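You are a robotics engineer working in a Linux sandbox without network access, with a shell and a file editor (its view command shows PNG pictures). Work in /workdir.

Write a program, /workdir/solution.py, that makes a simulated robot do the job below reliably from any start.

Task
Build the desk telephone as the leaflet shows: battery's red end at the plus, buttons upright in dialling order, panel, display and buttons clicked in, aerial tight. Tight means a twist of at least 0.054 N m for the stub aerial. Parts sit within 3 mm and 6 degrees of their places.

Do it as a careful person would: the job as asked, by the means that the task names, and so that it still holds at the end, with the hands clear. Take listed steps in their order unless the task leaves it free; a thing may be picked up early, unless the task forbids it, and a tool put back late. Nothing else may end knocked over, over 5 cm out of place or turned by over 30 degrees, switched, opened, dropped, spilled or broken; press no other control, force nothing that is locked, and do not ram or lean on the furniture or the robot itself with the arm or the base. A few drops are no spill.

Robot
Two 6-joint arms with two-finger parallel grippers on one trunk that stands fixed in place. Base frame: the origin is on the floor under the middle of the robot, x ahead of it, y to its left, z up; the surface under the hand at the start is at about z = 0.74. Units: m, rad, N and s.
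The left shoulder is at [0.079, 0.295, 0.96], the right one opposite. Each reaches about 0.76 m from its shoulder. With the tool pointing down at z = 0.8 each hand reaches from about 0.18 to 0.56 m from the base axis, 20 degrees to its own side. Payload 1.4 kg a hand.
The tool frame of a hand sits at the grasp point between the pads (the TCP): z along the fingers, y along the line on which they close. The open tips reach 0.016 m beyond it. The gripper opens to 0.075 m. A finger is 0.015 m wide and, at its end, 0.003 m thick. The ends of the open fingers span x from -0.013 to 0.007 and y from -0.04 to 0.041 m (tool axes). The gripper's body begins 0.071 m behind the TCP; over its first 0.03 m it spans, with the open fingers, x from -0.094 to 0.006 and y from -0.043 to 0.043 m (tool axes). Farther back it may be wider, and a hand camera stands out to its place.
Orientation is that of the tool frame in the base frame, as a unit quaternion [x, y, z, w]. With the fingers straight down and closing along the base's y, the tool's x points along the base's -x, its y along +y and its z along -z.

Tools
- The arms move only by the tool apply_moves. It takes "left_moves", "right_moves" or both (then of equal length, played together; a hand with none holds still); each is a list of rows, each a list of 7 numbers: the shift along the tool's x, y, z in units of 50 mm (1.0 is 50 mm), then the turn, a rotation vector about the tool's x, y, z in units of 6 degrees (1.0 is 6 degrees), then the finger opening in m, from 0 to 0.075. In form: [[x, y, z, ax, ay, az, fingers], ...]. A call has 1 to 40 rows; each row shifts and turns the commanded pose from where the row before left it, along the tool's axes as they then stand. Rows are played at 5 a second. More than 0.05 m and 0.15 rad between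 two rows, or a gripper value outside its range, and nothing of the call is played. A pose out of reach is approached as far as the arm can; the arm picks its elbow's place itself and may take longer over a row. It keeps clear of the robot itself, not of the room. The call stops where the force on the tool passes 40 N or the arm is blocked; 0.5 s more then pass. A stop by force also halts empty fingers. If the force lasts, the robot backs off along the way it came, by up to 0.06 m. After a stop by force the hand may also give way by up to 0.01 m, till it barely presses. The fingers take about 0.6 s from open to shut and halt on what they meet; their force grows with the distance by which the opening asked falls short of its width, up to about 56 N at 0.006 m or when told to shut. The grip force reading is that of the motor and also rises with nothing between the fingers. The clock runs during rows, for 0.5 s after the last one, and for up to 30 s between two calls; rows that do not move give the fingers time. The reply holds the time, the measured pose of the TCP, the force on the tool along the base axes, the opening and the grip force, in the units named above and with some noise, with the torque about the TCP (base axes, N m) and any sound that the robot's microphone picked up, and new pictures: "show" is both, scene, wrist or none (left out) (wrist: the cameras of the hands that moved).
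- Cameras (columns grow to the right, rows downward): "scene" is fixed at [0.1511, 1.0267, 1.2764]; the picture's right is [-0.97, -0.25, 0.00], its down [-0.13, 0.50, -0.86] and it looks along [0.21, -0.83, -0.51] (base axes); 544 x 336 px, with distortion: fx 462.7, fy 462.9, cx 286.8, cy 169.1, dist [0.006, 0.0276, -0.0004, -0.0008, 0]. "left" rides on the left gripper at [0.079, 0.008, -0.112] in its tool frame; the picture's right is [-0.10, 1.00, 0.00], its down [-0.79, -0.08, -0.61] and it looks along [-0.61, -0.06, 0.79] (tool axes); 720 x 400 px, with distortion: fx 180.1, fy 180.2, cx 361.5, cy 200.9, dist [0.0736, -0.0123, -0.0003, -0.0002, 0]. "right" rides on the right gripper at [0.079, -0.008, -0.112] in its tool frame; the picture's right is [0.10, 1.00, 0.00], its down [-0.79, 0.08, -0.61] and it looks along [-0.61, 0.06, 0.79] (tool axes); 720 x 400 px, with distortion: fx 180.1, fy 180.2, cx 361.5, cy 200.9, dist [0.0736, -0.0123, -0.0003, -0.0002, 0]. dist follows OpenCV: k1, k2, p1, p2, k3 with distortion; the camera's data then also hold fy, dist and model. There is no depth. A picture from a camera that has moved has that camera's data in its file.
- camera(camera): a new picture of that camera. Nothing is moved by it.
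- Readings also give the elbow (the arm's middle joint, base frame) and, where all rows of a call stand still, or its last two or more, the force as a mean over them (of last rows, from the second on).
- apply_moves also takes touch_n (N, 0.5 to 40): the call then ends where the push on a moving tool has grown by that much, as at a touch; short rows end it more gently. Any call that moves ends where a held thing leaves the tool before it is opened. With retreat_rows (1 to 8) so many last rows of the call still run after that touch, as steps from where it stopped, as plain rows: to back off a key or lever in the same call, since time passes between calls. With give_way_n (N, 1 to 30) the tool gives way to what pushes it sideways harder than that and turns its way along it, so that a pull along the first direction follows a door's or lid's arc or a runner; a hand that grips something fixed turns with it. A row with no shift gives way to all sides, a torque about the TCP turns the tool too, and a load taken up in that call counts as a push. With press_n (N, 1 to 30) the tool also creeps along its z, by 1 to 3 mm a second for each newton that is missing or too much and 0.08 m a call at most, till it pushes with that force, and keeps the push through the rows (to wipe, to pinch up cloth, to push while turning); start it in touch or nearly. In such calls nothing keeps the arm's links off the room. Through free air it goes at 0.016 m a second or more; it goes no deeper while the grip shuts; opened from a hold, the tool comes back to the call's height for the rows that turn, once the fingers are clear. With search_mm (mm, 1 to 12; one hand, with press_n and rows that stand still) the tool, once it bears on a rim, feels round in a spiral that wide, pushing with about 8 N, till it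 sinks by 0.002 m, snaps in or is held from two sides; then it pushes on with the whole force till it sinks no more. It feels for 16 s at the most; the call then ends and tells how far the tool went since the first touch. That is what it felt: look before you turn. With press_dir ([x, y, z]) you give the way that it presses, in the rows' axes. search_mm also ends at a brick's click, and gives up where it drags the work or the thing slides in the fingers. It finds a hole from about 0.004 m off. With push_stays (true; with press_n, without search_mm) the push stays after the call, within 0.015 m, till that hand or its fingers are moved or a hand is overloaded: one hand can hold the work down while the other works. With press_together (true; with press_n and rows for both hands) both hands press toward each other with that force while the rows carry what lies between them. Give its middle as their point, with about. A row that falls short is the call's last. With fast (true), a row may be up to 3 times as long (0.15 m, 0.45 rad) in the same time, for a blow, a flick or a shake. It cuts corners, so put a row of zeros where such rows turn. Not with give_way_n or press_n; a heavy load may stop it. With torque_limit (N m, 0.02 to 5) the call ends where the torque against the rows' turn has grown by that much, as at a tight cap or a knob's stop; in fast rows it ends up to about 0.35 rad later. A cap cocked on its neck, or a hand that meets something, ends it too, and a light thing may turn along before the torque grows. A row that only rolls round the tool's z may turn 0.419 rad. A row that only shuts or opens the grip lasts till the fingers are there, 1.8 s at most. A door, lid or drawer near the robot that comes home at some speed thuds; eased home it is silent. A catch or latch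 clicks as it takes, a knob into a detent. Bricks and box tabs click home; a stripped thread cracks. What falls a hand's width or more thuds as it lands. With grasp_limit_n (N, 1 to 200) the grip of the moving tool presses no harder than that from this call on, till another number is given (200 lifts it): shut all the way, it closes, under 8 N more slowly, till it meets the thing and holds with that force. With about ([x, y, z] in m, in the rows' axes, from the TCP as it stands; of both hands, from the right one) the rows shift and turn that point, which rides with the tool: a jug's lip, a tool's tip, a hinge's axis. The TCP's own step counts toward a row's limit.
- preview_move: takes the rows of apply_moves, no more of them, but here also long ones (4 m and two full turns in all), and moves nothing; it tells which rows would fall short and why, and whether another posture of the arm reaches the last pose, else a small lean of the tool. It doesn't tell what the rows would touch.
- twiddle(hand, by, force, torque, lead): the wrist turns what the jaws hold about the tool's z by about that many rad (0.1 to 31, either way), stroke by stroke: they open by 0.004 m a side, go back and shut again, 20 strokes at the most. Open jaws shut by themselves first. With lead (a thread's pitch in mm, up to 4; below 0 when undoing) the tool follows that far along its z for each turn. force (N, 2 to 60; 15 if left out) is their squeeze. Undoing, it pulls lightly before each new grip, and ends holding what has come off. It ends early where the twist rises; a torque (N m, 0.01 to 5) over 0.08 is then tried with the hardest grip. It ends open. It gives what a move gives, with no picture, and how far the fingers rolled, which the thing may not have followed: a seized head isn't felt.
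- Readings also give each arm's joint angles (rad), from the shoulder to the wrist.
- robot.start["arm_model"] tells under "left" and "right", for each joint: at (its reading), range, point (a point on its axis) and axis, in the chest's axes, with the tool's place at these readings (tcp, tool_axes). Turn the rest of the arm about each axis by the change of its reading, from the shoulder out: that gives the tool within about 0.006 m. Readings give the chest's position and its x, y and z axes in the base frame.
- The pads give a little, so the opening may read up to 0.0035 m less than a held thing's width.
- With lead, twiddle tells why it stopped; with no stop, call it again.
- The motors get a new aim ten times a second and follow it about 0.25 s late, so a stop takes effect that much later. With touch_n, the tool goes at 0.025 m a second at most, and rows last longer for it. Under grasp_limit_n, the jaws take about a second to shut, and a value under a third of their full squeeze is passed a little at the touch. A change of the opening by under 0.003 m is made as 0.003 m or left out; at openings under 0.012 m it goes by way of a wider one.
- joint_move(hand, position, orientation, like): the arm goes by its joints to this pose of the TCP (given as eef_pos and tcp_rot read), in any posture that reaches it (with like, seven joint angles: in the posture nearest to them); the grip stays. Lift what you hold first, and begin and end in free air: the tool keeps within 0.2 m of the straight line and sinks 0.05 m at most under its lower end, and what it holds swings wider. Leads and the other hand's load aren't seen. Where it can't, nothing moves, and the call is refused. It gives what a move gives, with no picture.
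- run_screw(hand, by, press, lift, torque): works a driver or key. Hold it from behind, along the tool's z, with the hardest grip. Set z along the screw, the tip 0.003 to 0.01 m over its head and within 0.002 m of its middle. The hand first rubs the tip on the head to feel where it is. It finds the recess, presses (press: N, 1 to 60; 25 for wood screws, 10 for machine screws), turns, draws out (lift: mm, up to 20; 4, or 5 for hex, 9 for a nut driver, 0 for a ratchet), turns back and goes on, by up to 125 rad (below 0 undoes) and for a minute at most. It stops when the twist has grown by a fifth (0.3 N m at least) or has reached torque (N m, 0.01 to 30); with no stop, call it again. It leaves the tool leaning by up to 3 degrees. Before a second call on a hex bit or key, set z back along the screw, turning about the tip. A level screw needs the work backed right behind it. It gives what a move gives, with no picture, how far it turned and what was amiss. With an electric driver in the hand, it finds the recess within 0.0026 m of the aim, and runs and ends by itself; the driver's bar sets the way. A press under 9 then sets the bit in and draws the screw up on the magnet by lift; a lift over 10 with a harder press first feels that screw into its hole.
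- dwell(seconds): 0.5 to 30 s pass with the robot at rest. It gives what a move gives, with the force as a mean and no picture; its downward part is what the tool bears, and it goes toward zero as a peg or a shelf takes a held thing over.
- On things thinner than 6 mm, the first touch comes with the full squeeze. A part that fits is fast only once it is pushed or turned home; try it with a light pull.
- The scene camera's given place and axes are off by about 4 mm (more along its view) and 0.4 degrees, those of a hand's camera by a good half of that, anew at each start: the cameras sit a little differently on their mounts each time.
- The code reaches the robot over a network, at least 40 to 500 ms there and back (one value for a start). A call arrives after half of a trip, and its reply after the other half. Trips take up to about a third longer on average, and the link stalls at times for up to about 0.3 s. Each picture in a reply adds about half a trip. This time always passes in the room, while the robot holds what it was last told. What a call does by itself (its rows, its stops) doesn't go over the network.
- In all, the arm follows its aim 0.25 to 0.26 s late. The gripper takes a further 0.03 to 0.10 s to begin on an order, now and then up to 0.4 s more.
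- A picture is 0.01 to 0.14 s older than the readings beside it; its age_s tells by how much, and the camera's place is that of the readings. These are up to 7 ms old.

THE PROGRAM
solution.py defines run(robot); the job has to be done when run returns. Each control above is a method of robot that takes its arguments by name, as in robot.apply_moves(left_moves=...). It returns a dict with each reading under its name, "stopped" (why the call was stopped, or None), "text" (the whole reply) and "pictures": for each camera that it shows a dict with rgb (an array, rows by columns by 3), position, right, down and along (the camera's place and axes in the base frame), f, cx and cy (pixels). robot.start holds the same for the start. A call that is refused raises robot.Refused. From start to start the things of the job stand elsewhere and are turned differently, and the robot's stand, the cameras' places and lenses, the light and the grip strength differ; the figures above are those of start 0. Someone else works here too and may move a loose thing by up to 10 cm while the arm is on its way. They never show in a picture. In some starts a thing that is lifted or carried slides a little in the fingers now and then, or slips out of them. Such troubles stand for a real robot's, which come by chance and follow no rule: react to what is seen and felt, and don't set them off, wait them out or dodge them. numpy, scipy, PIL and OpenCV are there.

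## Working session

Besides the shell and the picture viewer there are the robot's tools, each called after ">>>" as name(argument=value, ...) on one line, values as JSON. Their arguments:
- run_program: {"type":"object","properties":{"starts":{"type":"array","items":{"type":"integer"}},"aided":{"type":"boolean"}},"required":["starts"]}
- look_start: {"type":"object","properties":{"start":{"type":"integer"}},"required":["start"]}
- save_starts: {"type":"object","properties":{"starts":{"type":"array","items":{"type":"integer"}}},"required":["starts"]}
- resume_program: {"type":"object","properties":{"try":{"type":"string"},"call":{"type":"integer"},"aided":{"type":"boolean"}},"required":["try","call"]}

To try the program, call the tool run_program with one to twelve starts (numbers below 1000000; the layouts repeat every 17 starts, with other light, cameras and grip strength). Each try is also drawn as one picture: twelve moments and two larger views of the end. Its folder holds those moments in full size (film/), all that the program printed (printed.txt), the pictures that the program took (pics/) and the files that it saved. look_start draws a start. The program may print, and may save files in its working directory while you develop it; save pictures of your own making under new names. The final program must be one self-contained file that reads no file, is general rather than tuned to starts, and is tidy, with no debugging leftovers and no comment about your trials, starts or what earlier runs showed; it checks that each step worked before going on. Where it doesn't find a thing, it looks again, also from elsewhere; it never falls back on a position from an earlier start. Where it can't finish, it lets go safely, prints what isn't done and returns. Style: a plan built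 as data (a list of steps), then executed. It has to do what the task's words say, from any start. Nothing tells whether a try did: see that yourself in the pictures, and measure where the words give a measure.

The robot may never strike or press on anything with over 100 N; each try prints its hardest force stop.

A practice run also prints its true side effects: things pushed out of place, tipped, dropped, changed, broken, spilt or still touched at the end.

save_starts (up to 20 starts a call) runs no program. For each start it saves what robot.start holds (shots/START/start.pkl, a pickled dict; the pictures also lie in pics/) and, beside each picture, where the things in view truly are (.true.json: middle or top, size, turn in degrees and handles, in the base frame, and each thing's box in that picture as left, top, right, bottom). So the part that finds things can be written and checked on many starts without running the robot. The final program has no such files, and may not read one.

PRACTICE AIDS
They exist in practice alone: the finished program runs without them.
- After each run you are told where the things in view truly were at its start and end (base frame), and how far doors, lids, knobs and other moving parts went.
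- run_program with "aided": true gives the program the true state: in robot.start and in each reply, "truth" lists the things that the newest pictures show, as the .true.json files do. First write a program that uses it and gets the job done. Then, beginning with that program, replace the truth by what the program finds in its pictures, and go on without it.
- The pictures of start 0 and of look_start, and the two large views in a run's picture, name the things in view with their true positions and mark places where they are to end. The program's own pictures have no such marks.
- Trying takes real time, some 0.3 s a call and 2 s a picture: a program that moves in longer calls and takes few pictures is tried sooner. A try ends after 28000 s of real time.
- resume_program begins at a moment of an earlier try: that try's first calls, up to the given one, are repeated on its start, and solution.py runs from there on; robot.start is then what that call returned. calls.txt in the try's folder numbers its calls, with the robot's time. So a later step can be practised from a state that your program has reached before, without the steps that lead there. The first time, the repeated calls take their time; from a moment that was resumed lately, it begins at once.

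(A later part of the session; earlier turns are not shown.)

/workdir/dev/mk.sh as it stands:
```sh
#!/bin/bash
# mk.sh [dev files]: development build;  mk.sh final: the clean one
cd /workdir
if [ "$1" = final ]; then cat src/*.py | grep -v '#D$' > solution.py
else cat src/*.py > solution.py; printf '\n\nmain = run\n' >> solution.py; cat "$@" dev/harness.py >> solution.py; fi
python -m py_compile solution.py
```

View /workdir/runs/038_start131/film.png

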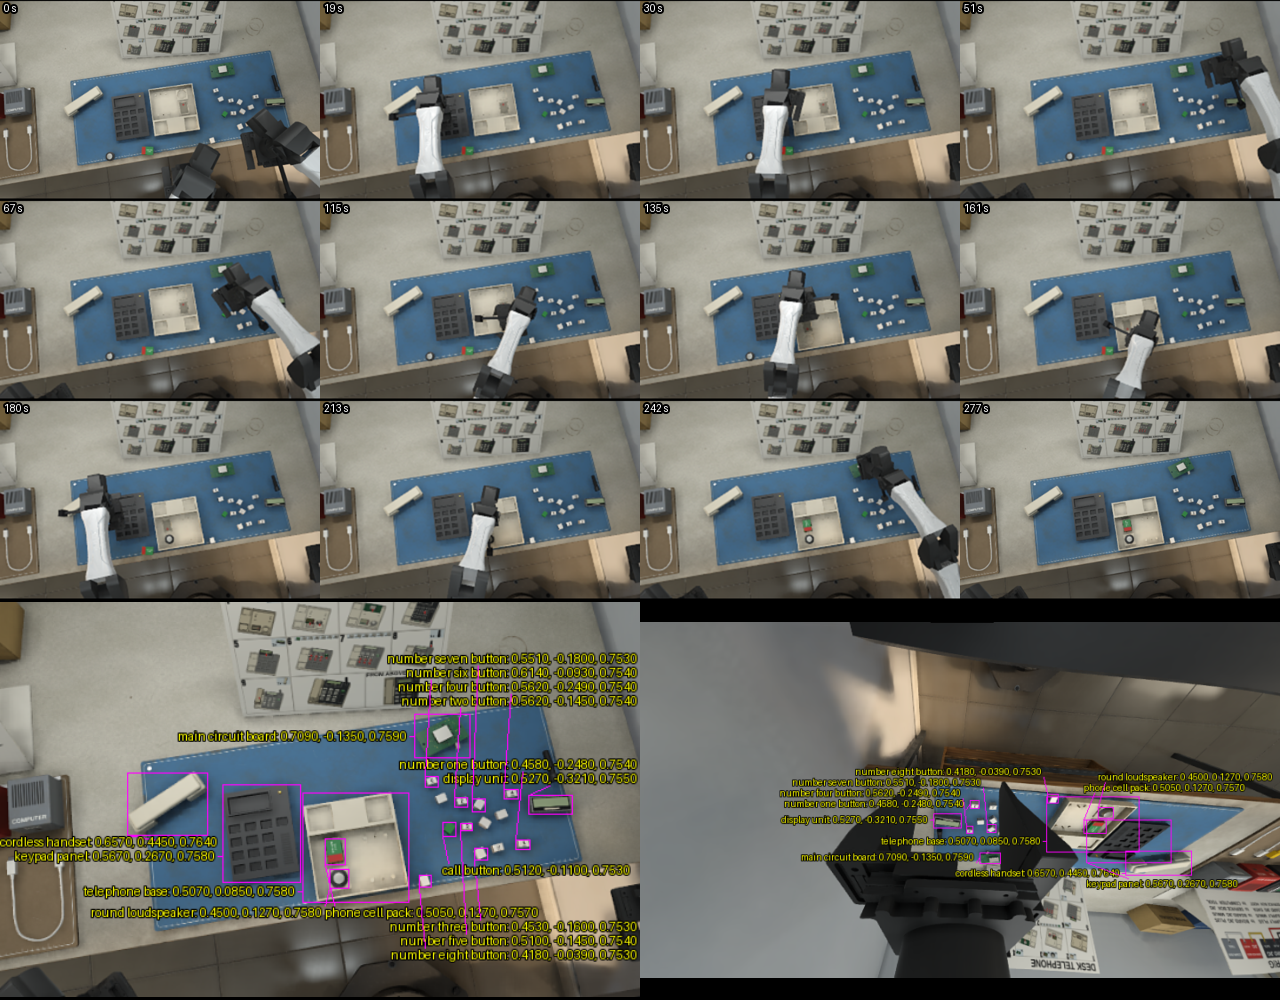

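```bash
cd /workdir; cat dev/state.py dev/resume.sh dev/harness.py dev/replay.py; ls runs | tail -60 | tr '\n' ' '
```

```text
"state(run, title): the World at a step's start, under the present code"
import sys; sys.path.insert(0,'/workdir/dev')
from replay import *
import zlib
def state(run,title,m=None):
    m=m or module('/workdir'); d=rundir(run); S=pickle.load(open(d+'/states.pkl','rb'))
    n=[k for k,v in S.items() if title in v[0]][0]
    F=Fake(d); F.k=n; R=m.Rec(F); R.n=n
    t,W=m.Unpk(io.BytesIO(zlib.decompress(S[n][1]))).load()
    for name,fresh in m.all_parts().items():
        for k,v in vars(fresh).items():
            if k in ('seat','depth','spot') or not hasattr(W.parts[name],k): setattr(W.parts[name],k,v)
    m.note=lambda *a: print(*a)
    return m,W
#!/bin/bash
# resume.sh RUN 'step title part' [steps] [extra.py]: a build that goes on from that step's saved state; prints the call
cd /workdir
python - "$@" <<'P'
import sys,pickle,base64,glob
d=sorted(glob.glob(f'/workdir/runs/{sys.argv[1]}*'))[0]; S=pickle.load(open(d+'/states.pkl','rb'))
n=[k for k,v in S.items() if sys.argv[2] in v[0]][0]
open('/tmp/state.py','w').write('STATE = %r\nSTEPS = %s\n'%(base64.b85encode(S[n][1]),sys.argv[3] if len(sys.argv)>3 else 99)); print(d,'call',n,S[n][0],len(S[n][1]))
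P
dev/mk.sh /tmp/state.py ${@:4}
import pickle, time, traceback, io, zlib, base64, resource
class Rec:
    "logs every call without its pixels"
    now = None
    def __init__(s, robot): s.r, s.start, s.Refused, s.log, s.n = robot, robot.start, robot.Refused, [], 0; Rec.now = s
    def __getattr__(s, name):
        def call(**kw):
            r = getattr(s.r, name)(**kw); s.n += 1
            s.log.append((name, kw, {**r, 'pictures': {k: {a: b for a, b in p.items() if a != 'rgb'} for k, p in r.get('pictures', {}).items()}}))
            return r
        return call
np.set_printoptions(precision=2, suppress=True, linewidth=170)
NOTES = []
def note(*a): NOTES.append(' '.join(map(str, ('#%d' % Rec.now.n, *a))))
def mmdeg(d): return (np.asarray(d)/np.repeat([MM,DEG],3)).round(1)
def extra(r):
    return ' | '.join(l for l in r['text'].split('\n') if not re.match(r'(t:|left|right|chest|truth|picture)',l))[:400]
class Pk(pickle.Pickler):
    def persistent_id(s, o):
        if o is Rec.now: return ('robot',)
        for k, v in globals().items() if isinstance(o, (Kind, Shape, type)) else ():
            if v is o and (not isinstance(o, type) or o.__module__ == __name__): return ('g', k)
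            if isinstance(v, Kind) and v.shape is o: return ('s', k)
        if isinstance(o, dict) and 'rgb' in o: return ('none',)
class Unpk(pickle.Unpickler):
    def persistent_load(s, p):
        return Rec.now if p[0] == 'robot' else globals()[p[1]] if p[0] == 'g' else globals()[p[1]].shape if p[0] == 's' else None
STATES = {}
_carry_out = carry_out
def carry_out(world, step):
    if step is not PLAN[0]:
        try:
            f = io.BytesIO(); Pk(f).dump((step.title, world)); STATES.setdefault(Rec.now.n, (step.title, zlib.compress(f.getvalue())))
        except Exception as e: note('no state', repr(e))
    note('STEP', step.title)
    return _carry_out(world, step)
def resumed(robot):
    title, world = Unpk(io.BytesIO(zlib.decompress(base64.b85decode(STATE)))).load()
    for name, fresh in all_parts().items():
        for k, v in vars(fresh).items():
            if k in ('seat', 'depth', 'spot') or not hasattr(world.parts[name], k): setattr(world.parts[name], k, v)
    for arm in world.arms.values(): arm.mat_tone = getattr(arm, 'mat_tone', np.log([90, 120, 155]))
    globals().get('prepare', lambda world: None)(world)
    steps = PLAN[[s.title for s in PLAN].index(title):]
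    for step in steps[:globals().get('STEPS', 99)]:
        if not carry_out(world, step):
            carry_out(world, PLAN[-1]); print('Not done:', step.title); return
    print('resumed to the end')
def run(robot):
    R = Rec(robot); t = time.process_time()
    try: (resumed if 'STATE' in globals() else main)(R)
    except Exception: note(traceback.format_exc()); print(traceback.format_exc()[-300:])
    finally:
        print('calls', R.n, 'cpu %.0f' % (time.process_time()-t), 'MB', resource.getrusage(0).ru_maxrss // 1024)
        pickle.dump((robot.start, R.log), open('rec.pkl', 'wb')); open('notes.txt', 'w').write('\n'.join(NOTES) + '\n')
        pickle.dump(STATES, open('states.pkl', 'wb'))
"Replays a recorded run through its own solution.py; snapshots of the world at each call"
import sys,glob,pickle,copy,cv2,numpy as np,types,io,contextlib,os
sys.path.insert(0,'/workdir/dev'); from pv import files
class End(BaseException): pass
class Fake:
    class Refused(Exception): pass
    def __init__(s,d,stop=None):
        s.start,s.log=pickle.load(open(d+'/rec.pkl','rb')); s.F=files(d); s.k=0; s.stop=stop; s.hook=None
    def __getattr__(s,name):
        def call(**kw):
            if s.hook: s.hook(s.k,name,kw)
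            if s.k>=len(s.log) or s.k==s.stop: raise End()
            n,kw0,r=s.log[s.k]; s.k+=1
            if n!=name: print('diverged at',s.k,n,name); raise End()
            r=copy.deepcopy(r)
            for p in r.get('pictures',{}).values(): p['rgb']=cv2.imread(s.F[s.k])[...,::-1].copy()
            return r
        return call
def rundir(run): return sorted(glob.glob(f'/workdir/runs/{run}*'))[0]
def module(d):
    m=types.ModuleType('sol'); sys.modules['sol']=m; exec(compile(open(d+'/solution.py').read(),d+'/solution.py','exec'),m.__dict__); return m
018_start30 018_start31 018_start32 018_start33 019_start51 019_start54 019_start57 019_start59 020_start51 020_start54 020_start57 020_start59 021_start57 022_start57 023_start57 024_start57 025_start57 026_start57 027_start57 028_start57 029_start57 030_start57 031_start57 032_start102 032_start103 032_start104 032_start105 032_start106 032_start107 032_start108 032_start109 033_start109 033_start110 033_start111 033_start112 033_start113 033_start114 034_start115 034_start116 034_start117 034_start118 034_start120 034_start121 035_start122 035_start124 035_start126 035_start127 035_start128 035_start129 036_start126 037_start20 037_start22 037_start28 037_start29 038_start130 038_start131 038_start132 038_start133 038_start134 038_start135 
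```

```bash
cd /workdir; cat src/e_hand.py src/f_calib.py src/j_world.py
```

```text
# ---------------------------------------------------------------- the gripper (tool axes)

OPEN = 0.075
TIP = 0.015


@functools.lru_cache(maxsize=None)
def gripper(opening_mm):
    shape = Shape(2.0)
    sections = [(15, -6.5, 3.0), (-1, -20, 5.5), (-30, -46, 13), (-58, -92, 22)]
    for side in (-1, 1):
        def at(x, thickness, z):
            return x, side * (opening_mm / 2 + thickness), z

        for pair in zip(sections, sections[1:]):
            shape.solid([at(x, t, z) for z, back, thickness in pair for x in (back, 6.5) for t in (0, thickness)],
                        edges=False)
        front, inward = (1, 0, 0), (0, -side, 0)
        shape.edge(at(6.4, 3.15, 13.5), at(6.4, 5.36, 0), front, front)
        shape.edge(at(6.4, 5.36, -1), at(6.4, 9.72, -19), front, front)
        shape.edge(at(6.4, 0.15, 15), at(6.4, 3.15, 15), front, front, weight=3)
        shape.edge(at(5.4, 0.15, 15), at(-4.1, 0.15, 15), inward, inward)
        shape.edge(at(-8.6, 0.15, 12), at(-31, 0.87, -15), inward, inward)
    reach = max(44, opening_mm / 2 + 23)
    shape.box(-94, 7, -reach, reach, -72, -57, edges=False)
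    shape.box(-94, 4, -46, 46, -95, -72, edges=False)
    shape.box(-76, -12, -32, 32, -150, -95, edges=False)
    return shape.done()


@functools.lru_cache(maxsize=None)
def hand_points(opening_mm):
    """Points on the fingers, and points on the rest of the hand (tool axes)."""
    fingers = [(x, side * (opening_mm / 2 + share * np.interp(-z, [-15, 1, 30, 58], [3.2, 5.5, 13, 22])), z)
               for z in (15, 11, 7, 2, -4, -11, -19, -28, -38, -48) for side in (-1, 1) for share in (0.3, 1)
               for x in np.linspace(-6.3 - 0.86 * (15 - z), 6.4, 4)]
    reach = max(46, opening_mm / 2 + 23)
    body = np.vstack([grid(np.linspace(-94, 7, 6), np.linspace(-reach, reach, 6), [-57]),
                      grid([-94, 7], np.linspace(-reach, reach, 4), [-75, -95]),
                      grid([65, 85, 105], [-28, -9, 9, 28], [-98]), grid([105], [-28, 0, 28], [-118, -138])])
    return np.array(fingers) * MM, body * MM


def gripper_mask(view, tool, opening):
    """Where the hand's camera sees its own gripper."""
    mask = np.zeros_like(view.blocked)
    for corners in gripper(round(opening / MM)).corners:
        between = (corners[:, None] + corners).reshape(-1, 3) / 2
        cv2.fillConvexPoly(mask, cv2.convexHull(view.project(apply(tool, between)).round().astype(np.int32)), 1)
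    mask[:5] = 1
    return cv2.dilate(mask, np.ones((5, 5), np.uint8))


# ---------------------------------------------------------------- where an arm truly is

class Calibration:
    """Learns from located pictures how an arm's true pose departs from its readings.

    Every link may sit a little askew and every joint gives under the weight beyond it. What is left
    over in the last picture is taken to hold for postures near that picture's.
    """

    noise = spread(0.6, 0.12)

    def __init__(self, chain):
        self.chain = chain
        self.pivots = np.vstack([chain.points, chain.tool[:3, 3]])
        links = [spread(15, 1.0)] + [spread(1.5, 0.25) for _ in range(5)] + [spread(4, 0.5)]
        for link, axis in zip(links, chain.axes):
            link[3:, 3:] += np.outer(axis, axis) * (2.5 * DEG) ** 2
        self.prior = block_diag(*links, np.diag(np.full(6, 0.02 ** 2)))
        self.values, self.covariance = np.zeros(len(self.prior)), self.prior
        self.sightings = []
        self.left_over = np.zeros(6), self.noise, chain.home

    def model(self, q, derive=True):
        """The tool's poses for the postures q (n by 6), and their derivatives by the values."""
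        chain = self.chain
        frames = np.array(chain.links(q)[1:])
        places = np.einsum("jnab,jb->jna", frames[..., :3, :3], chain.points) + frames[..., :3, 3]
        axes = np.einsum("jnab,jb->jna", frames[..., :3, :3], chain.axes)
        hand = frames[5, :, :3, :3] @ (chain.wrist + chain.tool[:3, 3]) / 2 + frames[5, :, :3, 3]
        loads = np.array([sum(np.einsum("na,na->n", np.cross(mass - places[j], -UP), axes[j])
                              for mass in (places[2], places[3], hand)[np.clip(j - 1, 0, 2):]) for j in range(6)])
        F, stages = np.tile(np.eye(4), (len(q), 1, 1)), []
        for j, (pivot, error) in enumerate(zip(self.pivots, self.values[:42].reshape(7, 6))):
            stages.append((F[:, :3, :3], F[:, :3, :3] @ (pivot + error[:3]) + F[:, :3, 3]))
            F = F @ pose(pivot + error[:3], rotation(error[3:])) @ shift(*-pivot)
            if j < 6:
                F = F @ turns_about(chain.axes[j], pivot, q[:, j] - chain.home[j] + self.values[42 + j] * loads[j])
        T = F @ chain.tool
        if not derive:
            return T
        J = np.zeros((len(q), 6, len(self.values)))
        for j, (turn, place) in enumerate(stages):
            J[:, :3, 6 * j:6 * j + 3] = J[:, 3:, 6 * j + 3:6 * j + 6] = turn
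            J[:, :3, 6 * j + 3:6 * j + 6] = np.cross(turn, (T[:, :3, 3] - place)[:, :, None], axis=1)
            if j < 6:
                J[:, :, 42 + j] = J[:, :, 6 * j + 3:6 * j + 6] @ chain.axes[j] * loads[j][:, None]
        return T, J

    def truth(self, read):
        """The true pose of the tool for a pose that is read, and its covariance."""
        q = self.chain.solve(read)[0]
        T, J = (item[0] for item in self.model(q[None]))
        rest, doubt, posture = self.left_over
        near = np.exp(-np.linalg.norm(q - posture) / 0.5)
        return nudge(T, near * rest), J @ self.covariance @ J.T + near ** 2 * doubt + (1.1 - near ** 2) * self.noise

    def reading(self, T):
        """The pose that is read when the tool truly is at T."""
        read = T
        for _ in range(4):
            read = read @ inverse(self.truth(read)[0]) @ T
        return read

    def postures(self, T):
        """Roughly the joint angles that take the tool to many true poses, and their room as in Chain.solve."""
        q, room = self.chain.solve(T)
        near = room > -0.35
        if near.any():
            read = self.chain.forward(q[near]) @ np.linalg.inv(self.model(q[near], False)) @ T[near]
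            q[near], room[near] = self.chain.solve(read)
        return q, room

    def move_tool(self, change):
        """Takes in that the tool lies elsewhere on the hand than the sightings so far assumed."""
        self.sightings = [(q, T @ change, weight) for q, T, weight in self.sightings]
        self.fit()

    def learn(self, read, T, information):
        """Takes in that the tool was seen at T, as surely as the information matrix says."""
        weight = np.linalg.solve(np.eye(6) + information @ self.noise, information)
        self.sightings.append((self.chain.solve(read)[0], T, (weight + weight.T) / 2))
        self.fit()

    def fit(self):
        postures, seen, weights = map(np.array, zip(*self.sightings))
        stiffness = np.linalg.inv(self.prior)
        for step in range(4):
            poses, J = self.model(postures)
            errors = np.c_[seen[:, :3, 3] - poses[:, :3, 3],
                           Rotation.from_matrix(seen[:, :3, :3] @ poses[:, :3, :3].transpose(0, 2, 1)).as_rotvec()]
            misfit = np.einsum("na,nab,nb->n", errors, weights, errors)
            trusted = J.transpose(0, 2, 1) @ (weights / (1 + (step > 0) * misfit / 25)[:, None, None])
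            if step < 3:
                self.covariance = np.linalg.inv(stiffness + (trusted @ J).sum(0))
                self.values += self.covariance @ (np.einsum("nka,na->k", trusted, errors) - stiffness @ self.values)
        self.chain.narrow((self.values[:36].reshape(6, 6)[:, 3:] * self.chain.axes).sum(1))
        gain = self.noise @ weights[-1]
        self.left_over = gain @ errors[-1], self.noise - gain @ self.noise, postures[-1]


# ---------------------------------------------------------------- what is where

BORNE_OUT = 0.38  # the share of a thing's edges that a picture shows at the least where the thing truly is


def blueness(view):
    return view.blue * 300


def laid_flat(shape, T):
    """T set down on the mat, on the side that is nearest to being the lowest."""
    axis = np.argmax(abs(T[2, :3]))
    upward = T[:3, axis] * np.sign(T[2, axis])
    if shape is AERIAL.shape and axis < 2:
        upward = unit(UP - T[2, 2] * T[:3, 2]) - np.tan(2.5 * DEG) * T[:3, 2]
    turn = rotation(unit(np.cross(upward, UP)) * angle_between(upward, UP) * DEG) @ T[:3, :3]
    middle = apply(T, shape.middle)
    return pose(np.r_[(middle - turn @ shape.middle)[:2], MAT_TOP - (shape.hull @ turn[2]).min()], turn)


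class World:
    """The mat, the parts and the arms, all in a frame that is tied to the mat."""

    def __init__(self, robot):
        self.robot, self.sounds = robot, Sounds()
        self.arms = {side: Arm(robot, side, self.sounds) for side in ("left", "right")}
        self.parts = all_parts()
        self.phone = self.parts["base"]
        self.mat = Body(MAT, shift(0.48, 0.03, MAT_TOP))
        self.fixtures = []
        self.daring = 0  # by how many steps the margins for grips are cut

    def find_mat(self, arm, picture, read):
        """Finds the mat in a hand's picture from high above."""
        view = View(picture)
        view.blocked = gripper_mask(view, read, arm.width)
        self.mat.T = shift(*-overlap(view, self.mat, spread([120, 120, 1], 0.1))[:2]) @ self.mat.T
        for _ in range(2):
            self.mat.T = shift(*(view.T - self.locate(arm, picture, read, False).T)[:2, 3]) @ self.mat.T

    def find_fingers(self, arm, views):
        """Learns how the hand's camera sits on the gripper, from pictures of the open fingers."""
        views = [view.from_hand(arm.mount) for view in views]
        trials = [Body(gripper(round(OPEN / MM)), shift(*guess * MM), spread(3, 0.25)) for guess in grid(*[(-4, 0, 4)] * 3)]
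        fingers = max(trials, key=lambda trial: adjust(views, [trial], (4, 3, 2, 1.5, 1), believed={trial: np.eye(4)})[0][0])
        arm.mount = inverse(fingers.T) @ arm.mount
        arm.calibration.move_tool(fingers.T)

    def lying(self, but=()):
        """The parts that are known to lie on the table."""
        held = [arm.held for arm in self.arms.values()]
        return [part for part in self.parts.values()
                if part.T is not None and not part.fitted and part not in held and part not in but]

    def other(self, arm):
        return self.arms["left" if arm.side == "right" else "right"]

    def join(self, part):
        """Lets a part that is home count as one with the phone."""
        part.T, part.fitted = self.phone.T @ part.seat, True
        self.phone.shape = self.phone.shape.joined(part.shape, part.seat)
        self.sounds.clear()
        if part.kind is PANEL:
            self.phone.kind = CASED

    def missing(self):
        return [part for part in self.parts.values() if part.T is None]

    def relief(self, arm, but=()):
        """What stands in an arm's way while the other one is at rest, and wherever a lost part may be."""
        columns = [apply(RESTS[self.other(arm).side], hand_points(75)[1] * 1.3) + UP] if arm else []
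        for part in self.missing():
            if part.last_seen is not None:
                outline = circle(*part.last_seen[:2], 0.11 + part.shape.radius)
                floor = np.clip(part.last_seen[2] - part.shape.middle[2], MAT_TOP, MAT_TOP + 0.04)
                columns.append(np.c_[outline, np.full(len(outline), floor + max(0.02, part.shape.high[2]))])
        return Relief(self.mat, self.lying(but) + self.fixtures, columns)

    def locate(self, arm, picture, read, learn=True):
        """Works out from the mat and the parts where a hand's picture was taken, and lets the arm learn from that."""
        view = View(picture)
        view.source = arm, picture, read
        tool, doubt = arm.calibration.truth(read)
        expected = view.T = tool @ arm.mount
        A = lever(tool, view.T)
        view.blocked = gripper_mask(view, tool, arm.width)
        view.blockers = self.lying() + ([Body(arm.held.shape, tool @ arm.hold)] if arm.held else [])
        view.doubt = 4 * A @ doubt @ A.T + spread(2, 0.3)
        if np.trace(doubt[3:, 3:]) > (0.5 * DEG) ** 2:
            view.T = nudge(view.T, overlap(view, self.mat, view.doubt / 2))
        adjust([view], [self.mat], (4, 3, 2), blueness, {view: expected})
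        adjust([view], [self.mat], (2, 1.5, 1, 1), believed={view: expected})
        view.mat_tone = arm.mat_tone = self.mat_tone(view, arm.mat_tone)
        phone = self.sight_parts(view, expected)
        fitted = view.T
        if learn:
            information = np.linalg.inv(view.sure) - np.linalg.inv(view.doubt)
            unbiased = nudge(view.T, np.linalg.solve(information + np.linalg.inv(spread(100, 20)),
                                                     np.linalg.solve(view.doubt, gap(view.T, expected))))
            arm.calibration.learn(read, unbiased @ inverse(arm.mount), A.T @ information @ A)
            view.T = arm.calibration.truth(read)[0] @ arm.mount
        if phone:
            self.phone.T, self.phone.leeway = view.T @ inverse(fitted) @ phone.T, phone.sure
        view.doubt = None
        return view

    def locate_anew(self, sources):
        """Locates earlier pictures once more, from the beginning and with the parts that are now known."""
        for arm in self.arms.values():
            arm.calibration = Calibration(arm.chain)
        return [self.locate(*source) for source in sources]

    def mat_tone(self, view, before):
        """The colour that the mat has in a picture, or the one that it had `before` if little of it shows."""
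        points = apply(self.mat.T, grid(np.arange(-0.16, 0.17, 0.01), np.arange(-0.42, 0.43, 0.01), [0]))
        points = points[view.shows(points)]
        points = points[np.argsort(np.linalg.norm(points - view.T[:3, 3], axis=1))[:1200]][None]
        if points.shape[1] < 20:
            return before
        blue = view.sample(points, view.blue)[0]
        return np.median(view.sample(points, view.tones)[0, blue >= 0.6 * np.percentile(blue, 90)], axis=0)

    def sight_parts(self, view, expected):
        """Fits a picture to the mat and the parts nearby at once, and notes in `view.support` how well it bears out
        those that it shows. Returns the phone as seen, or None if that doesn't show."""
        marks = {part: Body(part.shape, part.T, part.leeway) for part in self.lying()
                 if np.linalg.norm(part.middle - view.T[:3, 3]) < 0.27 + part.shape.radius
                 and (part is not self.phone or angle_between(view.T[:3, 3] - part.middle, UP) < 78)}
        trial, phone = copy.copy(view), marks.get(self.phone)
        trial.blockers = [marks.get(body, body) for body in view.blockers]
        if phone:
            planar = np.diag([1.0, 1, 0, 0, 0, 1])
            phone.T = laid_flat(phone.shape, phone.T)
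            phone.doubt = planar @ phone.doubt @ planar + spread(0.3, [0.15, 0.15, 0.1])
        believed = {trial: expected, **{body: body.T for body in marks.values()}}
        shifts = grid(np.arange(-3, 4), np.arange(-8, 9), [0], [0], [0], [0]) * MM
        scores = -(shifts @ np.linalg.inv(view.sure + spread(1.5, 5)) * shifts).sum(1)
        scores += sum(agreement([trial], body, shifts, 8)[0] for body in marks.values() if body is not phone)
        trial.T = nudge(trial.T, -shifts[scores.argmax()])
        if phone:
            change, gain, amount = snap([trial], phone, 7)
            A = lever(view.T, phone.T)
            likely = change @ np.linalg.solve(phone.doubt + A @ view.sure @ A.T, change) < 12
            if amount > 60 and gain > 0.03 and (likely or gain * amount > 25):
                phone.T = nudge(phone.T, change)
                phone.doubt = phone.doubt + spread([5, 5, 0], [0, 0, 3]) * (not likely)
        supports, amounts = adjust([trial], [*marks.values(), self.mat], (2, 2, 1.5, 1, 1), believed=believed)
        view.support = {part: support for part, support, amount in zip(marks, supports, amounts)
                        if amount > (60 if part is self.phone else 16)}
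        note('      seen mat %.2f' % supports[-1], (shifts[scores.argmax()][:2] / MM), 'cam', mmdeg(gap(trial.T, expected)), ' '.join('%s:%d' % (p.name.split()[-1][:4], 100 * v) for p, v in view.support.items()), phone and mmdeg(gap(phone.T, believed[phone]))[[0, 1, 5]])  #D
        view.T, view.sure = trial.T, trial.sure
        return phone if view.support.get(self.phone, 0) > BORNE_OUT else None

    def look(self, arm, free=True):
        """Takes and locates a picture, reads the buttons in it and notes which parts it does not bear out.

        Only a hand that is `free` of anything fixed learns from it.
        """
        for rest in (1, 3, 3):
            before = arm.read
            arm.command([], rest, show="wrist")
            if not apart(arm.read, before, 3, 1.5):
                break
        if free:
            arm.mend_aim()
        view = self.locate(arm, arm.reply["pictures"][arm.side], arm.read, free)
        for part, support in view.support.items():
            part.misses = 0 if support > BORNE_OUT else part.misses + 1
            if part.kind is BUTTON and support > BORNE_OUT and part.margins[1] < 3 * CERTAIN:
                read_button(view, part)
        return view

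    def resting(self, part):
        """The ways in which a part may rest about where it is believed: on other things, on the mat, aslant on the
        mat's edge or beside it. Also returns by how much (mm) their heights are in doubt."""
        if part.perched:
            return [part.T], 1.5
        shape, T = part.shape, shift(z=part.raised) @ laid_flat(part.shape, part.T)
        middle = apply(T, shape.middle) - self.mat.T[:3, 3]
        beyond = abs(middle[:2]) - MAT.high[:2]
        outward = np.eye(3)[beyond.argmax()] * np.sign(middle)
        reaches = (apply(T, shape.hull) - self.mat.T[:3, 3]) @ outward - MAT.high[beyond.argmax()]
        if beyond.max() < -0.008 or reaches.max() < 0.003:
            return [T], 0.4
        edge = self.mat.T[:3, 3] + middle * [1, 1, 0] - outward * beyond.max()
        slant = np.cross(UP, outward) * np.arcsin(min(0.5, MAT_THICKNESS / reaches.max()))
        aslant = pose(edge, rotation(slant)) @ shift(*-edge) @ T
        aslant = shift(*(apply(T, shape.middle) - apply(aslant, shape.middle))[:2]) @ aslant
        ways = (T, beyond.max() < 0.004), (aslant, reaches.min() < 0), (shift(z=-MAT_THICKNESS) @ T, reaches.min() > -0.004)
        return [way for way, possible in ways if possible], 2.0

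    def refit(self, part, views, reach=6, as_before=False):
        """Fits a lying part to the pictures, near where it is believed and, if `as_before`, resting as it did.
        Returns how well they bear it out."""
        ways, give = ([part.T], 0.4) if as_before else self.resting(part)
        radius, fits = part.shape.radius / MM, []
        for part.T in ways:
            part.T = nudge(part.T, snap(views, part, reach + 3 * (give > 1.5))[0])
            A = lever(pose(part.middle), part.T)
            part.doubt = A @ spread([4, 4, give], [60 * give / radius, 60 * give / radius, 200 / radius]) @ A.T
            fits.append((adjust(views, [part], (2, 2, 1.5, 1, 1))[0][0], part.T))
        (support, part.T), part.doubt = max(fits, key=lambda fit: fit[0]), None
        part.trust(1)
        return support

    def travel(self, arm, goal):
        """Takes the hand, with what it holds, over everything else to a pose in free air."""
        arm.mend_aim()
        relief, start, routes = self.relief(arm), arm.T, []
        outward = unit((start[:3, 3] + goal[:3, 3] - 2 * arm.chain.points[0]) * [1, 1, 0])
        load = apply(arm.hold, arm.held.shape.points[::4]) if arm.held else None
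        lowest = min(start[2, 3], goal[2, 3])
        for inward, rise in sorted(itertools.product((0, 0.03, 0.08), (0, 0.015, 0.03, 0.05, 0.08, 0.12, 0.17)), key=sum):
            tops = [shift(*-inward * outward[:2], max(0, lowest + rise - T[2, 3])) @ T for T in (start, goal)]
            corners = np.array([start, *map(arm.within_reach, tops), goal])
            q, room = arm.calibration.postures(corners)
            if room[1:3].min() < -0.02 or room[3] < -0.1 or inward and corners[1:3, 0, 3].min() < 0.24:
                continue
            legs = [np.linspace(a, b, 2 + int(abs(b - a).max() / 0.04)) for a, b in zip(q, q[1:])]
            tools = arm.calibration.model(legs[1], False)
            free = relief.clearance(arm, tools, legs[1], max(arm.opening, arm.width), False).min()
            if arm.held:
                free = min(free, relief.over("coarse", tools, load).min())
            routes.append((max(free, -0.2), legs))
            if free > 0.012:
                break
        if not routes:
            raise Trouble(f"the {arm.side} arm can't get there")
        aims = []
        for leg in max(routes, key=lambda route: route[0])[1]:
            if abs(leg[-1] - leg[0]).max() > 0.003:
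                aims += spaced(arm.chain.forward(leg)) + [arm.chain.forward(leg[-1])]
        arm.command(aims + [arm.calibration.reading(goal)])


def spaced(poses):
    """Some of a close sequence of poses, the last among them, about a row apart."""
    lengths = np.cumsum([0] + [max(np.linalg.norm(step[:3]) / 0.04, np.linalg.norm(step[3:]) / 0.12)
                               for step in map(gap, poses[1:], poses)])
    marks = np.linspace(0, lengths[-1], 2 + int(lengths[-1]))[1:]
    index = np.clip(np.searchsorted(lengths, marks), 1, len(poses) - 1)
    return [nudge(poses[k], gap(poses[k], poses[k - 1]) * (mark - lengths[k]) / (lengths[k] - lengths[k - 1]))
            for mark, k in zip(marks, index)]
```

```bash
cd /workdir; cat src/k_find.py src/m_look.py
```

```text
# ---------------------------------------------------------------- finding parts in pictures

class Overhead:
    """Pictures laid over each other on a level plane, as maps of tints and of edges in cells of 2 mm."""

    cell = 2 * MM

    def __init__(self, views, low, high, height):
        self.low, self.size = low, np.array([fft.next_fast_len(int(n / 4)) * 4 for n in (high - low) / self.cell + 4])
        xs, ys = (low[k] + (np.arange(self.size[k] // 4) * 4 + 1.5) * self.cell for k in (0, 1))
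        points = grid(xs, ys, [height]).reshape(len(xs), len(ys), 3)
        fine, coarse = tuple(self.size[::-1] * 2), tuple(self.size[::-1])
        total, weights = 0.0, 1e-3
        for view in views:
            pixels = cv2.resize(view.project(points).astype(np.float32), fine)
            clear = cv2.remap(1 - view.blocked, pixels, None, cv2.INTER_NEAREST)
            sight = view.T[:3, 3] - points
            weight = cv2.resize((0.04 * sight[..., 2] / np.linalg.norm(sight, axis=2) ** 3).astype(np.float32) ** 2, coarse)
            weight *= cv2.resize(cv2.erode(clear, np.ones((5, 5))), coarse, interpolation=cv2.INTER_NEAREST)
            tones = cv2.remap(view.tones, pixels, None, cv2.INTER_LINEAR)
            dx, dy = (cv2.Sobel(tones, -1, *order, scale=1 / 8) for order in ((0, 1), (1, 0)))
            xx, xy, yy = (cv2.transform(product, np.ones((1, 3))) for product in (dx * dx, dx * dy, dy * dy))
            edges = np.dstack([xx - yy, 2 * xy]) / (xx + yy + 0.003)[..., None]
            edges, tones = (cv2.resize(image, coarse, interpolation=cv2.INTER_AREA) for image in (edges, tones))
            total, weights = total + np.dstack([view.tints(tones), edges]) * weight[..., None], weights + weight
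        self.spectra = fft.rfft2(np.moveaxis(total / weights[..., None], 2, 0).astype(np.float32))

    def sweep(self, channel, points, weights):
        """For every cell, the weighted sum of a map at points round it."""
        kernel = np.zeros(self.size, np.float32)
        np.add.at(kernel, tuple(np.rint(-points[:, :2].T / self.cell).astype(int) % self.size[:, None]), weights)
        return self.spectra[channel] * fft.rfft2(kernel)

    def match(self, kind, side, height):
        """For every cell, how well a part lying on that side has its middle there, and the yaw at which it does."""
        centred = side @ shift(*-kind.shape.middle)
        corners = apply(centred, kind.shape.hull)[:, :2]
        corners = corners[ConvexHull(corners).vertices]
        outline, normals = [], []
        for a, b in zip(corners, np.roll(corners, -1, axis=0)):
            count = int(round(np.linalg.norm(b - a) / MM))
            outline += [(*a + (b - a) * (k + 0.5) / count, 0) for k in range(count)]
            normals += [np.arctan2(*(b - a)[::-1]) + np.pi / 2] * count
        if kind in (BASE, PANEL):
            level = abs(kind.shape.points[:, 2] - height * MM) < MM
            outline = apply(centred, kind.shape.points[level])
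            normals = np.arctan2(*kind.shape.tangents[level, 1::-1].T) + np.pi / 2
        steps = 1 if len(kind.twins) > 2 and side[2, 2] > 0.5 else int(np.pi * kind.shape.radius / 0.004) * 2
        best, yaws = np.zeros(self.size), np.zeros(self.size)
        for yaw in np.arange((steps + 1) // 2 if kind in (BUTTON, AERIAL, HANDSET, BOARD) else steps) * 360 / steps:
            turn, doubled = spin("z", yaw), 2 * (np.array(normals) + yaw * DEG)
            edges = sum(self.sweep(-2 + k, apply(turn, outline), wave(doubled) / len(outline))
                        for k, wave in enumerate((np.cos, np.sin)))
            tints = sum(self.sweep(tint, apply(turn @ centred, points), 1 / len(points) / len(kind.paint))
                        for points, tint in kind.paint)
            score = fft.irfft2(edges, self.size) * fft.irfft2(tints, self.size) ** 2
            yaws[score > best], best = yaw, np.maximum(score, best)
        return best, yaws


def nearest(views, point, count):
    """The pictures that show a point from nearest."""
    views = [view for view in views if view.shows(point[None])[0]]
    return sorted(views, key=lambda view: np.linalg.norm(view.T[:3, 3] - point))[:count]


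def in_sight(view, part, points):
    """Which of a part's points a picture shows, with nothing else in front of them."""
    points = apply(part.T, points)
    return view.shows(points) & ~view.hidden(points, [part])


def painted(part, views):
    """How well the pictures show a part's tints."""
    shares = []
    for points, tint in part.kind.paint:
        found = np.concatenate([[]] + [view.tints(view.sample(apply(part.T, points)[None], view.tones)[0])
                                       [in_sight(view, part, points), tint] for view in views])
        shares += [found.mean()] if len(found) else []
    return np.mean(shares) if shares else 0.0


def covered(bodies, points, margin=0.005):
    """Which points lie within the outline of one of the bodies, seen from above, or within a margin round it."""
    inside = np.zeros(len(points), bool)
    for body in bodies:
        planes = ConvexHull(apply(body.T, body.shape.hull)[:, :2]).equations
        inside |= (points[:, :2] @ planes[:, :2].T + planes[:, 2]).max(1) < margin
    return inside


class Finder:
    """Searches a stretch of the table, as some pictures show it, for parts that are not yet accounted for.

    They may lie on any of the `floors` (mm over the mat). A find has to be in sight in at least so many pictures
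    (`sightings`) and to have a `convincing` merit.
    """

    floors, sightings, convincing = (0,), 0.5, 0.25

    def __init__(self, world, views, middle=None, span=1.0):
        self.world, self.views = world, views
        centre = world.mat.T[:2, 3]
        middle = centre if middle is None else middle[:2]
        self.low = np.maximum(middle - span, centre - MAT.high[:2] - 0.04)
        self.high = np.minimum(middle + span, centre + MAT.high[:2] + 0.06)
        self.overheads = {}

    def overhead(self, height):
        if height not in self.overheads:
            self.overheads[height] = Overhead(self.views, self.low - 0.05, self.high + 0.05, MAT_TOP + height * MM)
        return self.overheads[height]

    def possible(self, kind, places):
        """At which places (x, y) the middle of a missing part may be."""
        return ~covered(self.world.lying() + self.world.fixtures * (kind is not BOARD), places)

    def candidates(self, kind, count):
        """The places that look most like a kind's middle, with the yaw for each of its sides and that likeness."""
        matches = np.array([[self.overhead(floor + height).match(kind, side, height) for side, height in kind.sides]
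                            for floor in self.floors])
        scores, yaws = matches[:, :, 0], np.take_along_axis(matches[:, :, 1], matches[:, :, 0].argmax(0)[None], 0)[0]
        ahead = self.low[0] - 0.05 + np.arange(scores.shape[2]) * Overhead.cell - self.world.mat.T[0, 3]
        score = scores.max((0, 1)) * (1 - 0.5 * ramp(abs(ahead), 0.18, 0.2))[:, None]
        cells = np.argwhere((score > 0.06) & (score == cv2.dilate(score, np.ones((11, 11)))))
        places = self.low - 0.05 + cells * Overhead.cell
        free = ((places > self.low) & (places < self.high)).all(1) & self.possible(kind, places)
        order = [k for k in np.argsort(-score[tuple(cells.T)]) if free[k]][:count]
        return [(places[k], yaws[:, cells[k, 0], cells[k, 1]], score[tuple(cells[k])]) for k in order]

    def trials(self, kind, place, yaws, views):
        """Parts of a kind, posed in the ways in which one may lie at a place."""
        turns = {BASE: (0, 90, 180, 270), BUTTON: (0, 90), PANEL: (0, 180), AERIAL: (0, 180)}.get(kind, (0,))
        for ((side, _), yaw), turn in itertools.product(zip(kind.sides, yaws), turns):
            trial = Part("", kind)
            trial.T, trial.raised = flat_pose(*place, 0, yaw + turn) @ side @ shift(*-kind.shape.middle), side[2, 3]
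            yield trial

    def spot(self, place):
        return np.r_[place, MAT_TOP + 0.01 + self.floors[-1] * MM]

    def examine(self, kind, place, yaws):
        """The best fit of a kind about a place, with its merit."""
        views, fits = nearest(self.views, self.spot(place), 4), [(0.0, None)]
        for view in views:
            view.blockers = self.world.lying()
        for trial in self.trials(kind, place, yaws, views):
            support = self.world.refit(trial, views, 22 if kind is BASE else 5)
            if sum(in_sight(view, trial, kind.paint[0][0]).mean() for view in views) > self.sightings:
                fits.append((support * painted(trial, views), trial))
        return max(fits, key=lambda fit: fit[0])

    def finds(self, kind, count):
        """The convincing fits, with their merits, where so many parts of a kind are missing."""
        candidates = self.candidates(kind, count + 3 + count // 2)
        fits = [self.examine(kind, place, yaws) for place, yaws, _ in candidates]
        note(type(self).__name__, ' '.join('%.2f/%.2f' % (c[2], f[0]) for c, f in zip(candidates, fits)))  #D
        fits = [(merit * likeness ** 0.3, trial) for (merit, trial), (*_, likeness) in zip(fits, candidates)]
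        return [(merit, trial, self) for merit, trial in fits if merit > self.convincing]


class HeapFinder(Finder):
    """Searches for parts that have fallen on the phone or on other parts."""

    floors, sightings, convincing = (8, 20, 30, 38), 1.2, 0.33

    def relief(self):
        return Relief(self.world.mat, self.world.lying())

    def possible(self, kind, places):
        possible = covered(self.world.lying(), places, kind.shape.radius)
        for part in self.world.parts.values():
            if part.kind is kind and part.T is not None:
                T = self.world.phone.T @ part.seat if part.fitted else part.T
                possible &= np.linalg.norm(places - apply(T, kind.shape.middle)[:2], axis=1) > 0.008
        return possible

    def perch(self, shape, T):
        """A pose that is laid down, and tipped till the shape rests on what is below it."""
        T = laid_flat(shape, T)
        foot = np.r_[apply(T, shape.middle)[:2], MAT_TOP]
        bulk = apply(T, grid(*(np.linspace(a + 2 * MM, b - 2 * MM, 3 + int((b - a) / 0.007))
                               for a, b in zip(shape.low, shape.high))))
        sole = bulk[bulk[:, 2] < MAT_TOP + 0.004]
        slopes = grid(*[np.linspace(-1, 1, 17) * min(0.8, 0.04 / shape.radius)] * 2, [0])
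        rises = (self.relief.maps["exact"][self.relief.cells(sole)] - MAT_TOP - slopes @ (sole - foot).T).max(1)
        best = np.argmin(rises + MM * np.linalg.norm(slopes, axis=1))
        tip = unit(np.cross(slopes[best], UP)) * np.arctan(np.linalg.norm(slopes[best]))
        return pose(foot + rises[best] * UP, rotation(tip)) @ shift(*-foot) @ T

    def trials(self, kind, place, yaws, views):
        steps = np.arange(-6, 7, 1.5) * MM
        changes = grid(steps, steps, steps[1::2], [0], [0], steps[2:7:2] / kind.shape.radius)
        for trial in super().trials(kind, place, yaws, views):
            guesses = []
            for offset in grid(*[(-0.005, 0, 0.005)] * 2):
                body = Body(kind.shape, self.perch(kind.shape, shift(*offset) @ trial.T))
                scores, amount = agreement(views, body, changes, 8)
                change = lever(pose(body.middle), body.T) @ changes[scores.argmax()]
                guesses.append((scores.max() / (amount + 10), nudge(body.T, change)))
            for _, T in sorted(guesses, key=lambda guess: -guess[0])[:3]:
                other = Part("", kind)
                other.T, other.perched = T, True
                yield other


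# ---------------------------------------------------------------- looking round, and looking for what has gone astray

# For the right hand, and mirrored for the left: from the mat's middle ahead and sideways (m), height, yaw, pitch
SURVEY = [(-0.06, -0.26, 0.89, 0, -10), (0.0, -0.34, 0.86, -60, 0), (0.03, -0.30, 0.85, 10, 20),
          (-0.03, -0.29, 0.85, 85, -10), (-0.09, -0.16, 0.85, -60, -15), (0.02, -0.12, 0.85, 25, 10),
          (-0.06, -0.06, 0.86, 75, -5)]
OUTLOOKS = np.array([spin("z", yaw) @ spin("y", 180 - pitch) for yaw in range(0, 360, 30) for pitch in (0, 25, 45)])
LARGE_TO_SMALL = BASE, CASED, PANEL, HANDSET, BOARD, DISPLAY, BATTERY, SPEAKER, AERIAL, BUTTON


def clear_way(world, arm):
    """Sends the other arm to its rest."""
    other = world.other(arm)
    if np.linalg.norm(other.T[:3, 3] - RESTS[other.side][:3, 3]) > 0.04:
        world.travel(other, RESTS[other.side])


def viewpoint(world, arm, ahead, sideways, height, yaw, pitch):
    """The tool's pose for a look at the mat, drawn toward the shoulder as far as the reach demands."""
    wanted = flat_pose(*(world.mat.T[:2, 3] + [ahead, sideways]), height, yaw) @ spin("y", 180 - pitch)
    homeward = np.r_[0.33, arm.chain.points[0, 1], height] - wanted[:3, 3]
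    poses = np.array([shift(*share * homeward) @ wanted for share in np.linspace(0, 1, 21)])
    q, room = arm.calibration.postures(poses)
    free = world.relief(arm).clearance(arm, poses, q, OPEN, False)
    return poses[np.argmax((room > 0.1) & (free > 0.02))]


def look_round(world, arm):
    """Pictures of an arm's half of the mat from several viewpoints, with the fingers open."""
    clear_way(world, arm)
    arm.opening, mirror, views = OPEN, -1 if arm.side == "left" else 1, []
    for ahead, sideways, height, yaw, pitch in SURVEY:
        world.travel(arm, viewpoint(world, arm, ahead, sideways * mirror, height, yaw * mirror, pitch))
        views.append(world.look(arm))
    return views


def sharpness(arm, relief, cameras, points, normals):
    """How many pixels a millimetre of each spot's surface takes up for each pose of a hand's camera (0 if hidden)."""
    sights = cameras[:, None, :3, 3] - points
    local = -sights @ cameras[:, :3, :3]
    depth = np.maximum(local[..., 2], 0.01)
    inside = (abs(local[..., 0]) < 1.45 * depth) & (abs(local[..., 1]) < 0.85 * depth)
    sharp = inside * np.maximum((unit(sights) * normals).sum(-1) - 0.2, 0) / 0.8 * 0.18 / depth
    index = np.nonzero(sharp > 0.3)
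    hidden = gripper(round(OPEN / MM)).hides(arm.mount[:3, 3], apply(arm.mount, local[index]), 0.008)
    for way in (0.004, 0.012, 0.02, 0.03, 0.045) if relief else ():
        passed = (points + 0.004 * normals)[index[1]] + way * unit(sights[index])
        hidden |= passed[:, 2] - 0.003 * (1 - normals[index[1], 2]) < relief.maps["fine"][relief.cells(passed)]
    sharp[index] *= ~hidden
    return sharp * (sharp > 0.3)


def look_at(world, points, normals=UP, weights=1.0, before=(), enough=1.0):
    """A picture that shows spots well, the first of them for sure, and not from where those `before` were taken.

    Sharper than `enough` pixels a millimetre they need not be. Returns None if no hand can take one.
    """
    normals, choices = np.broadcast_to(normals, points.shape), []
    steps = np.arange(-4, 5) * 0.03
    eyes = grid(steps, steps, MAT_TOP + np.array([0.06, 0.08, 0.11, 0.145, 0.18, 0.23])) + points[0] * [1, 1, 0]
    novelty = np.prod([np.ones(len(eyes))] + [ramp(np.linalg.norm(eyes - view.T[:3, 3], axis=1), 0.01, 0.07)
                                               for view in before], axis=0)
    for arm in world.arms.values():
        relief = world.relief(arm)
        cameras = np.tile(OUTLOOKS @ arm.mount, (len(eyes), 1, 1, 1))
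        cameras[..., :3, 3] = eyes[:, None]
        cameras = cameras.reshape(-1, 4, 4)
        sharp = np.minimum(sharpness(arm, relief if normals[0, 2] < 0.5 else None, cameras, points, normals), enough)
        scores = (sharp ** 2 * weights).sum(1) * (sharp[:, 0] > 0.55 * min(1.0, enough)) * novelty.repeat(len(OUTLOOKS))
        tools = cameras[scores > 0] @ inverse(arm.mount)
        near = arm.chain.solve(tools)[1] > -0.1
        tools, scores = tools[near], scores[scores > 0][near]
        scores *= 1 - 0.3 * np.linalg.norm(tools[:, :3, 3] - arm.T[:3, 3], axis=1) - 0.1 * (1 + tools[:, 2, 2])
        for index in np.array_split(np.argsort(-scores), len(scores) // 600 + 1) if len(scores) else ():
            q, room = arm.calibration.postures(tools[index])
            fit = index[(room > 0.08) & (relief.clearance(arm, tools[index], q, OPEN, False) > 0.012)]
            if len(fit):
                choices.append((scores[fit[0]], arm, tools[fit[0]]))
                break
    if not choices:
        return None
    _, arm, tool = max(choices, key=lambda choice: choice[0])
    clear_way(world, arm)
    arm.opening = OPEN
    world.travel(arm, tool)
    return world.look(arm)


def find_missing(world, finders):
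    """Gives the missing parts the best places that the finders have for them."""
    for kind in LARGE_TO_SMALL:
        waiting = [part for part in world.missing() if part.kind is kind]
        finds = [find for finder in finders if waiting for find in finder.finds(kind, len(waiting))]
        for _, trial, finder in sorted(finds, key=lambda find: -find[0]):
            if waiting and finder.possible(kind, trial.middle[None, :2])[0]:
                part = waiting.pop(0)
                part.T, part.perched, part.raised, part.leeway = trial.T, trial.perched, trial.raised, trial.leeway
                note('  found', part.name, part.middle.round(3), part.perched)  #D


def search(world, views, middle=None, span=1.0):
    """Looks for the missing parts in some pictures, and in further ones of the likeliest places."""
    for closer in range(4):
        fallen = any(part.fallen for part in world.missing()) and world.phone.T is not None
        finders = [sort(world, views, middle, span) for sort in (Finder, HeapFinder)[:1 + fallen]]
        find_missing(world, finders)
        if not world.missing() or closer == 3:
            return
        for finder in finders:
            for place, *_ in finder.candidates(world.missing()[0].kind, 1 + closer)[-2:]:
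                view = look_at(world, finder.spot(place)[None], before=views)
                views = views + [view] * bool(view)


def seek(world):
    """Finds the parts that have gone astray: round where they last were, and else all over the table."""
    for part in world.missing():
        if part.T is None and part.last_seen is not None:
            print(f"Looking for the {part.name}.")
            spots = np.r_[[(0, 0, 0)], grid(*[(-0.09, -0.03, 0.03, 0.09)] * 2, [0])] + [*part.last_seen[:2], MAT_TOP]
            views, weights = [], np.ones(len(spots))
            for _ in range(3):
                view = look_at(world, spots, weights=weights, before=views, enough=0.8)
                if view:
                    views.append(view)
                    weights *= np.where(view.shows(spots) & ~view.hidden(spots), 0.4, 1)
            if views:
                search(world, views, part.last_seen, 0.13)
    if world.missing():
        search(world, [view for arm in world.arms.values() for view in look_round(world, arm)])
    if world.missing():
        raise Trouble("can't find the " + ", the ".join(part.name for part in world.missing()))


def account(world):
    """Makes sure of the parts that the latest pictures have not borne out, once those that have fallen are found."""
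    for _ in range(6):
        for part in world.lying():
            if part.misses and not (part is world.phone and any(other.fallen for other in world.missing())):
                near = part.middle
                view = look_at(world, near[None], enough=1.1 if part.shape.radius < 0.05 else 0.8)
                support = world.refit(part, [view]) * painted(part, [view]) ** 0.5 if view else 0.0
                note(' check', part.name, '%.2f' % support, (part.middle - near) / MM)  #D
                part.misses = 0
                if support < 0.45:
                    part.lose(near)
        if not world.missing():
            return
        seek(world)


def study(world, name):
    """Reads the loose buttons till it is clear which one has that name and which way it lies, as far as they show."""
    views = collections.defaultdict(list)
    while True:
        name_buttons(world)
        doubtful = [part for part in world.lying() if part.kind is BUTTON and part.margins[1] < CERTAIN]
        if world.parts[name] not in doubtful:
            return
        faces = [(part, part.T @ flip) for part in doubtful for flip in FLIPS[:1 if part.margins[0] > CERTAIN else 3:2]]
        faces = [(part, T) for part, T in faces if T[2, 2] > -0.5]
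        waiting = [(part, T) for part, T in faces if len(views[part, tuple(T[:3, 2].round())]) < 2]
        if not waiting:
            return
        part, top = max(waiting, key=lambda face: (face[0].name == name, face[0].margins[0]))
        tried, tops = views[part, tuple(top[:3, 2].round())], np.array([top] + [T for _, T in faces])
        view = look_at(world, tops[:, :3, 3] + 0.017 * tops[:, :3, 2], tops[:, :3, 2], np.r_[3, np.ones(len(faces))],
                       tried, 1.4)
        note(' study', part.name, np.round(part.margins), len(doubtful), 'seen' if view else 'no view')  #D
        tried += [view] if view else [None, None]


def survey(world):
    """Finds the mat and every part on it, and learns how the arms and their cameras truly sit."""
    start = world.robot.start
    world.find_mat(world.arms["left"], start["pictures"]["left"], tool_reading(start, "left"))
    views = []
    for arm in world.arms.values():
        views += look_round(world, arm)
        world.find_fingers(arm, views[-len(SURVEY):])
    find_missing(world, [Finder(world, views)])
    for part in world.lying():
        part.trust(5)
    sources, views = [view.source for view in views], None
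    views = world.locate_anew(sources)
    for part in world.parts.values():
        part.lose(None)
    search(world, views)
    seek(world)
    board = world.parts["board"]
    if abs(wrap(yaw_of(board.T) + 90)) > 90:
        board.T = board.T @ spin("z", 180)
    world.fixtures = [Body(rails_shape(), board.T)] if board.raised else []
    for view in views:
        view.blockers = world.lying()
        for part in view.blockers:
            if part.kind is BUTTON:
                read_button(view, part)
```

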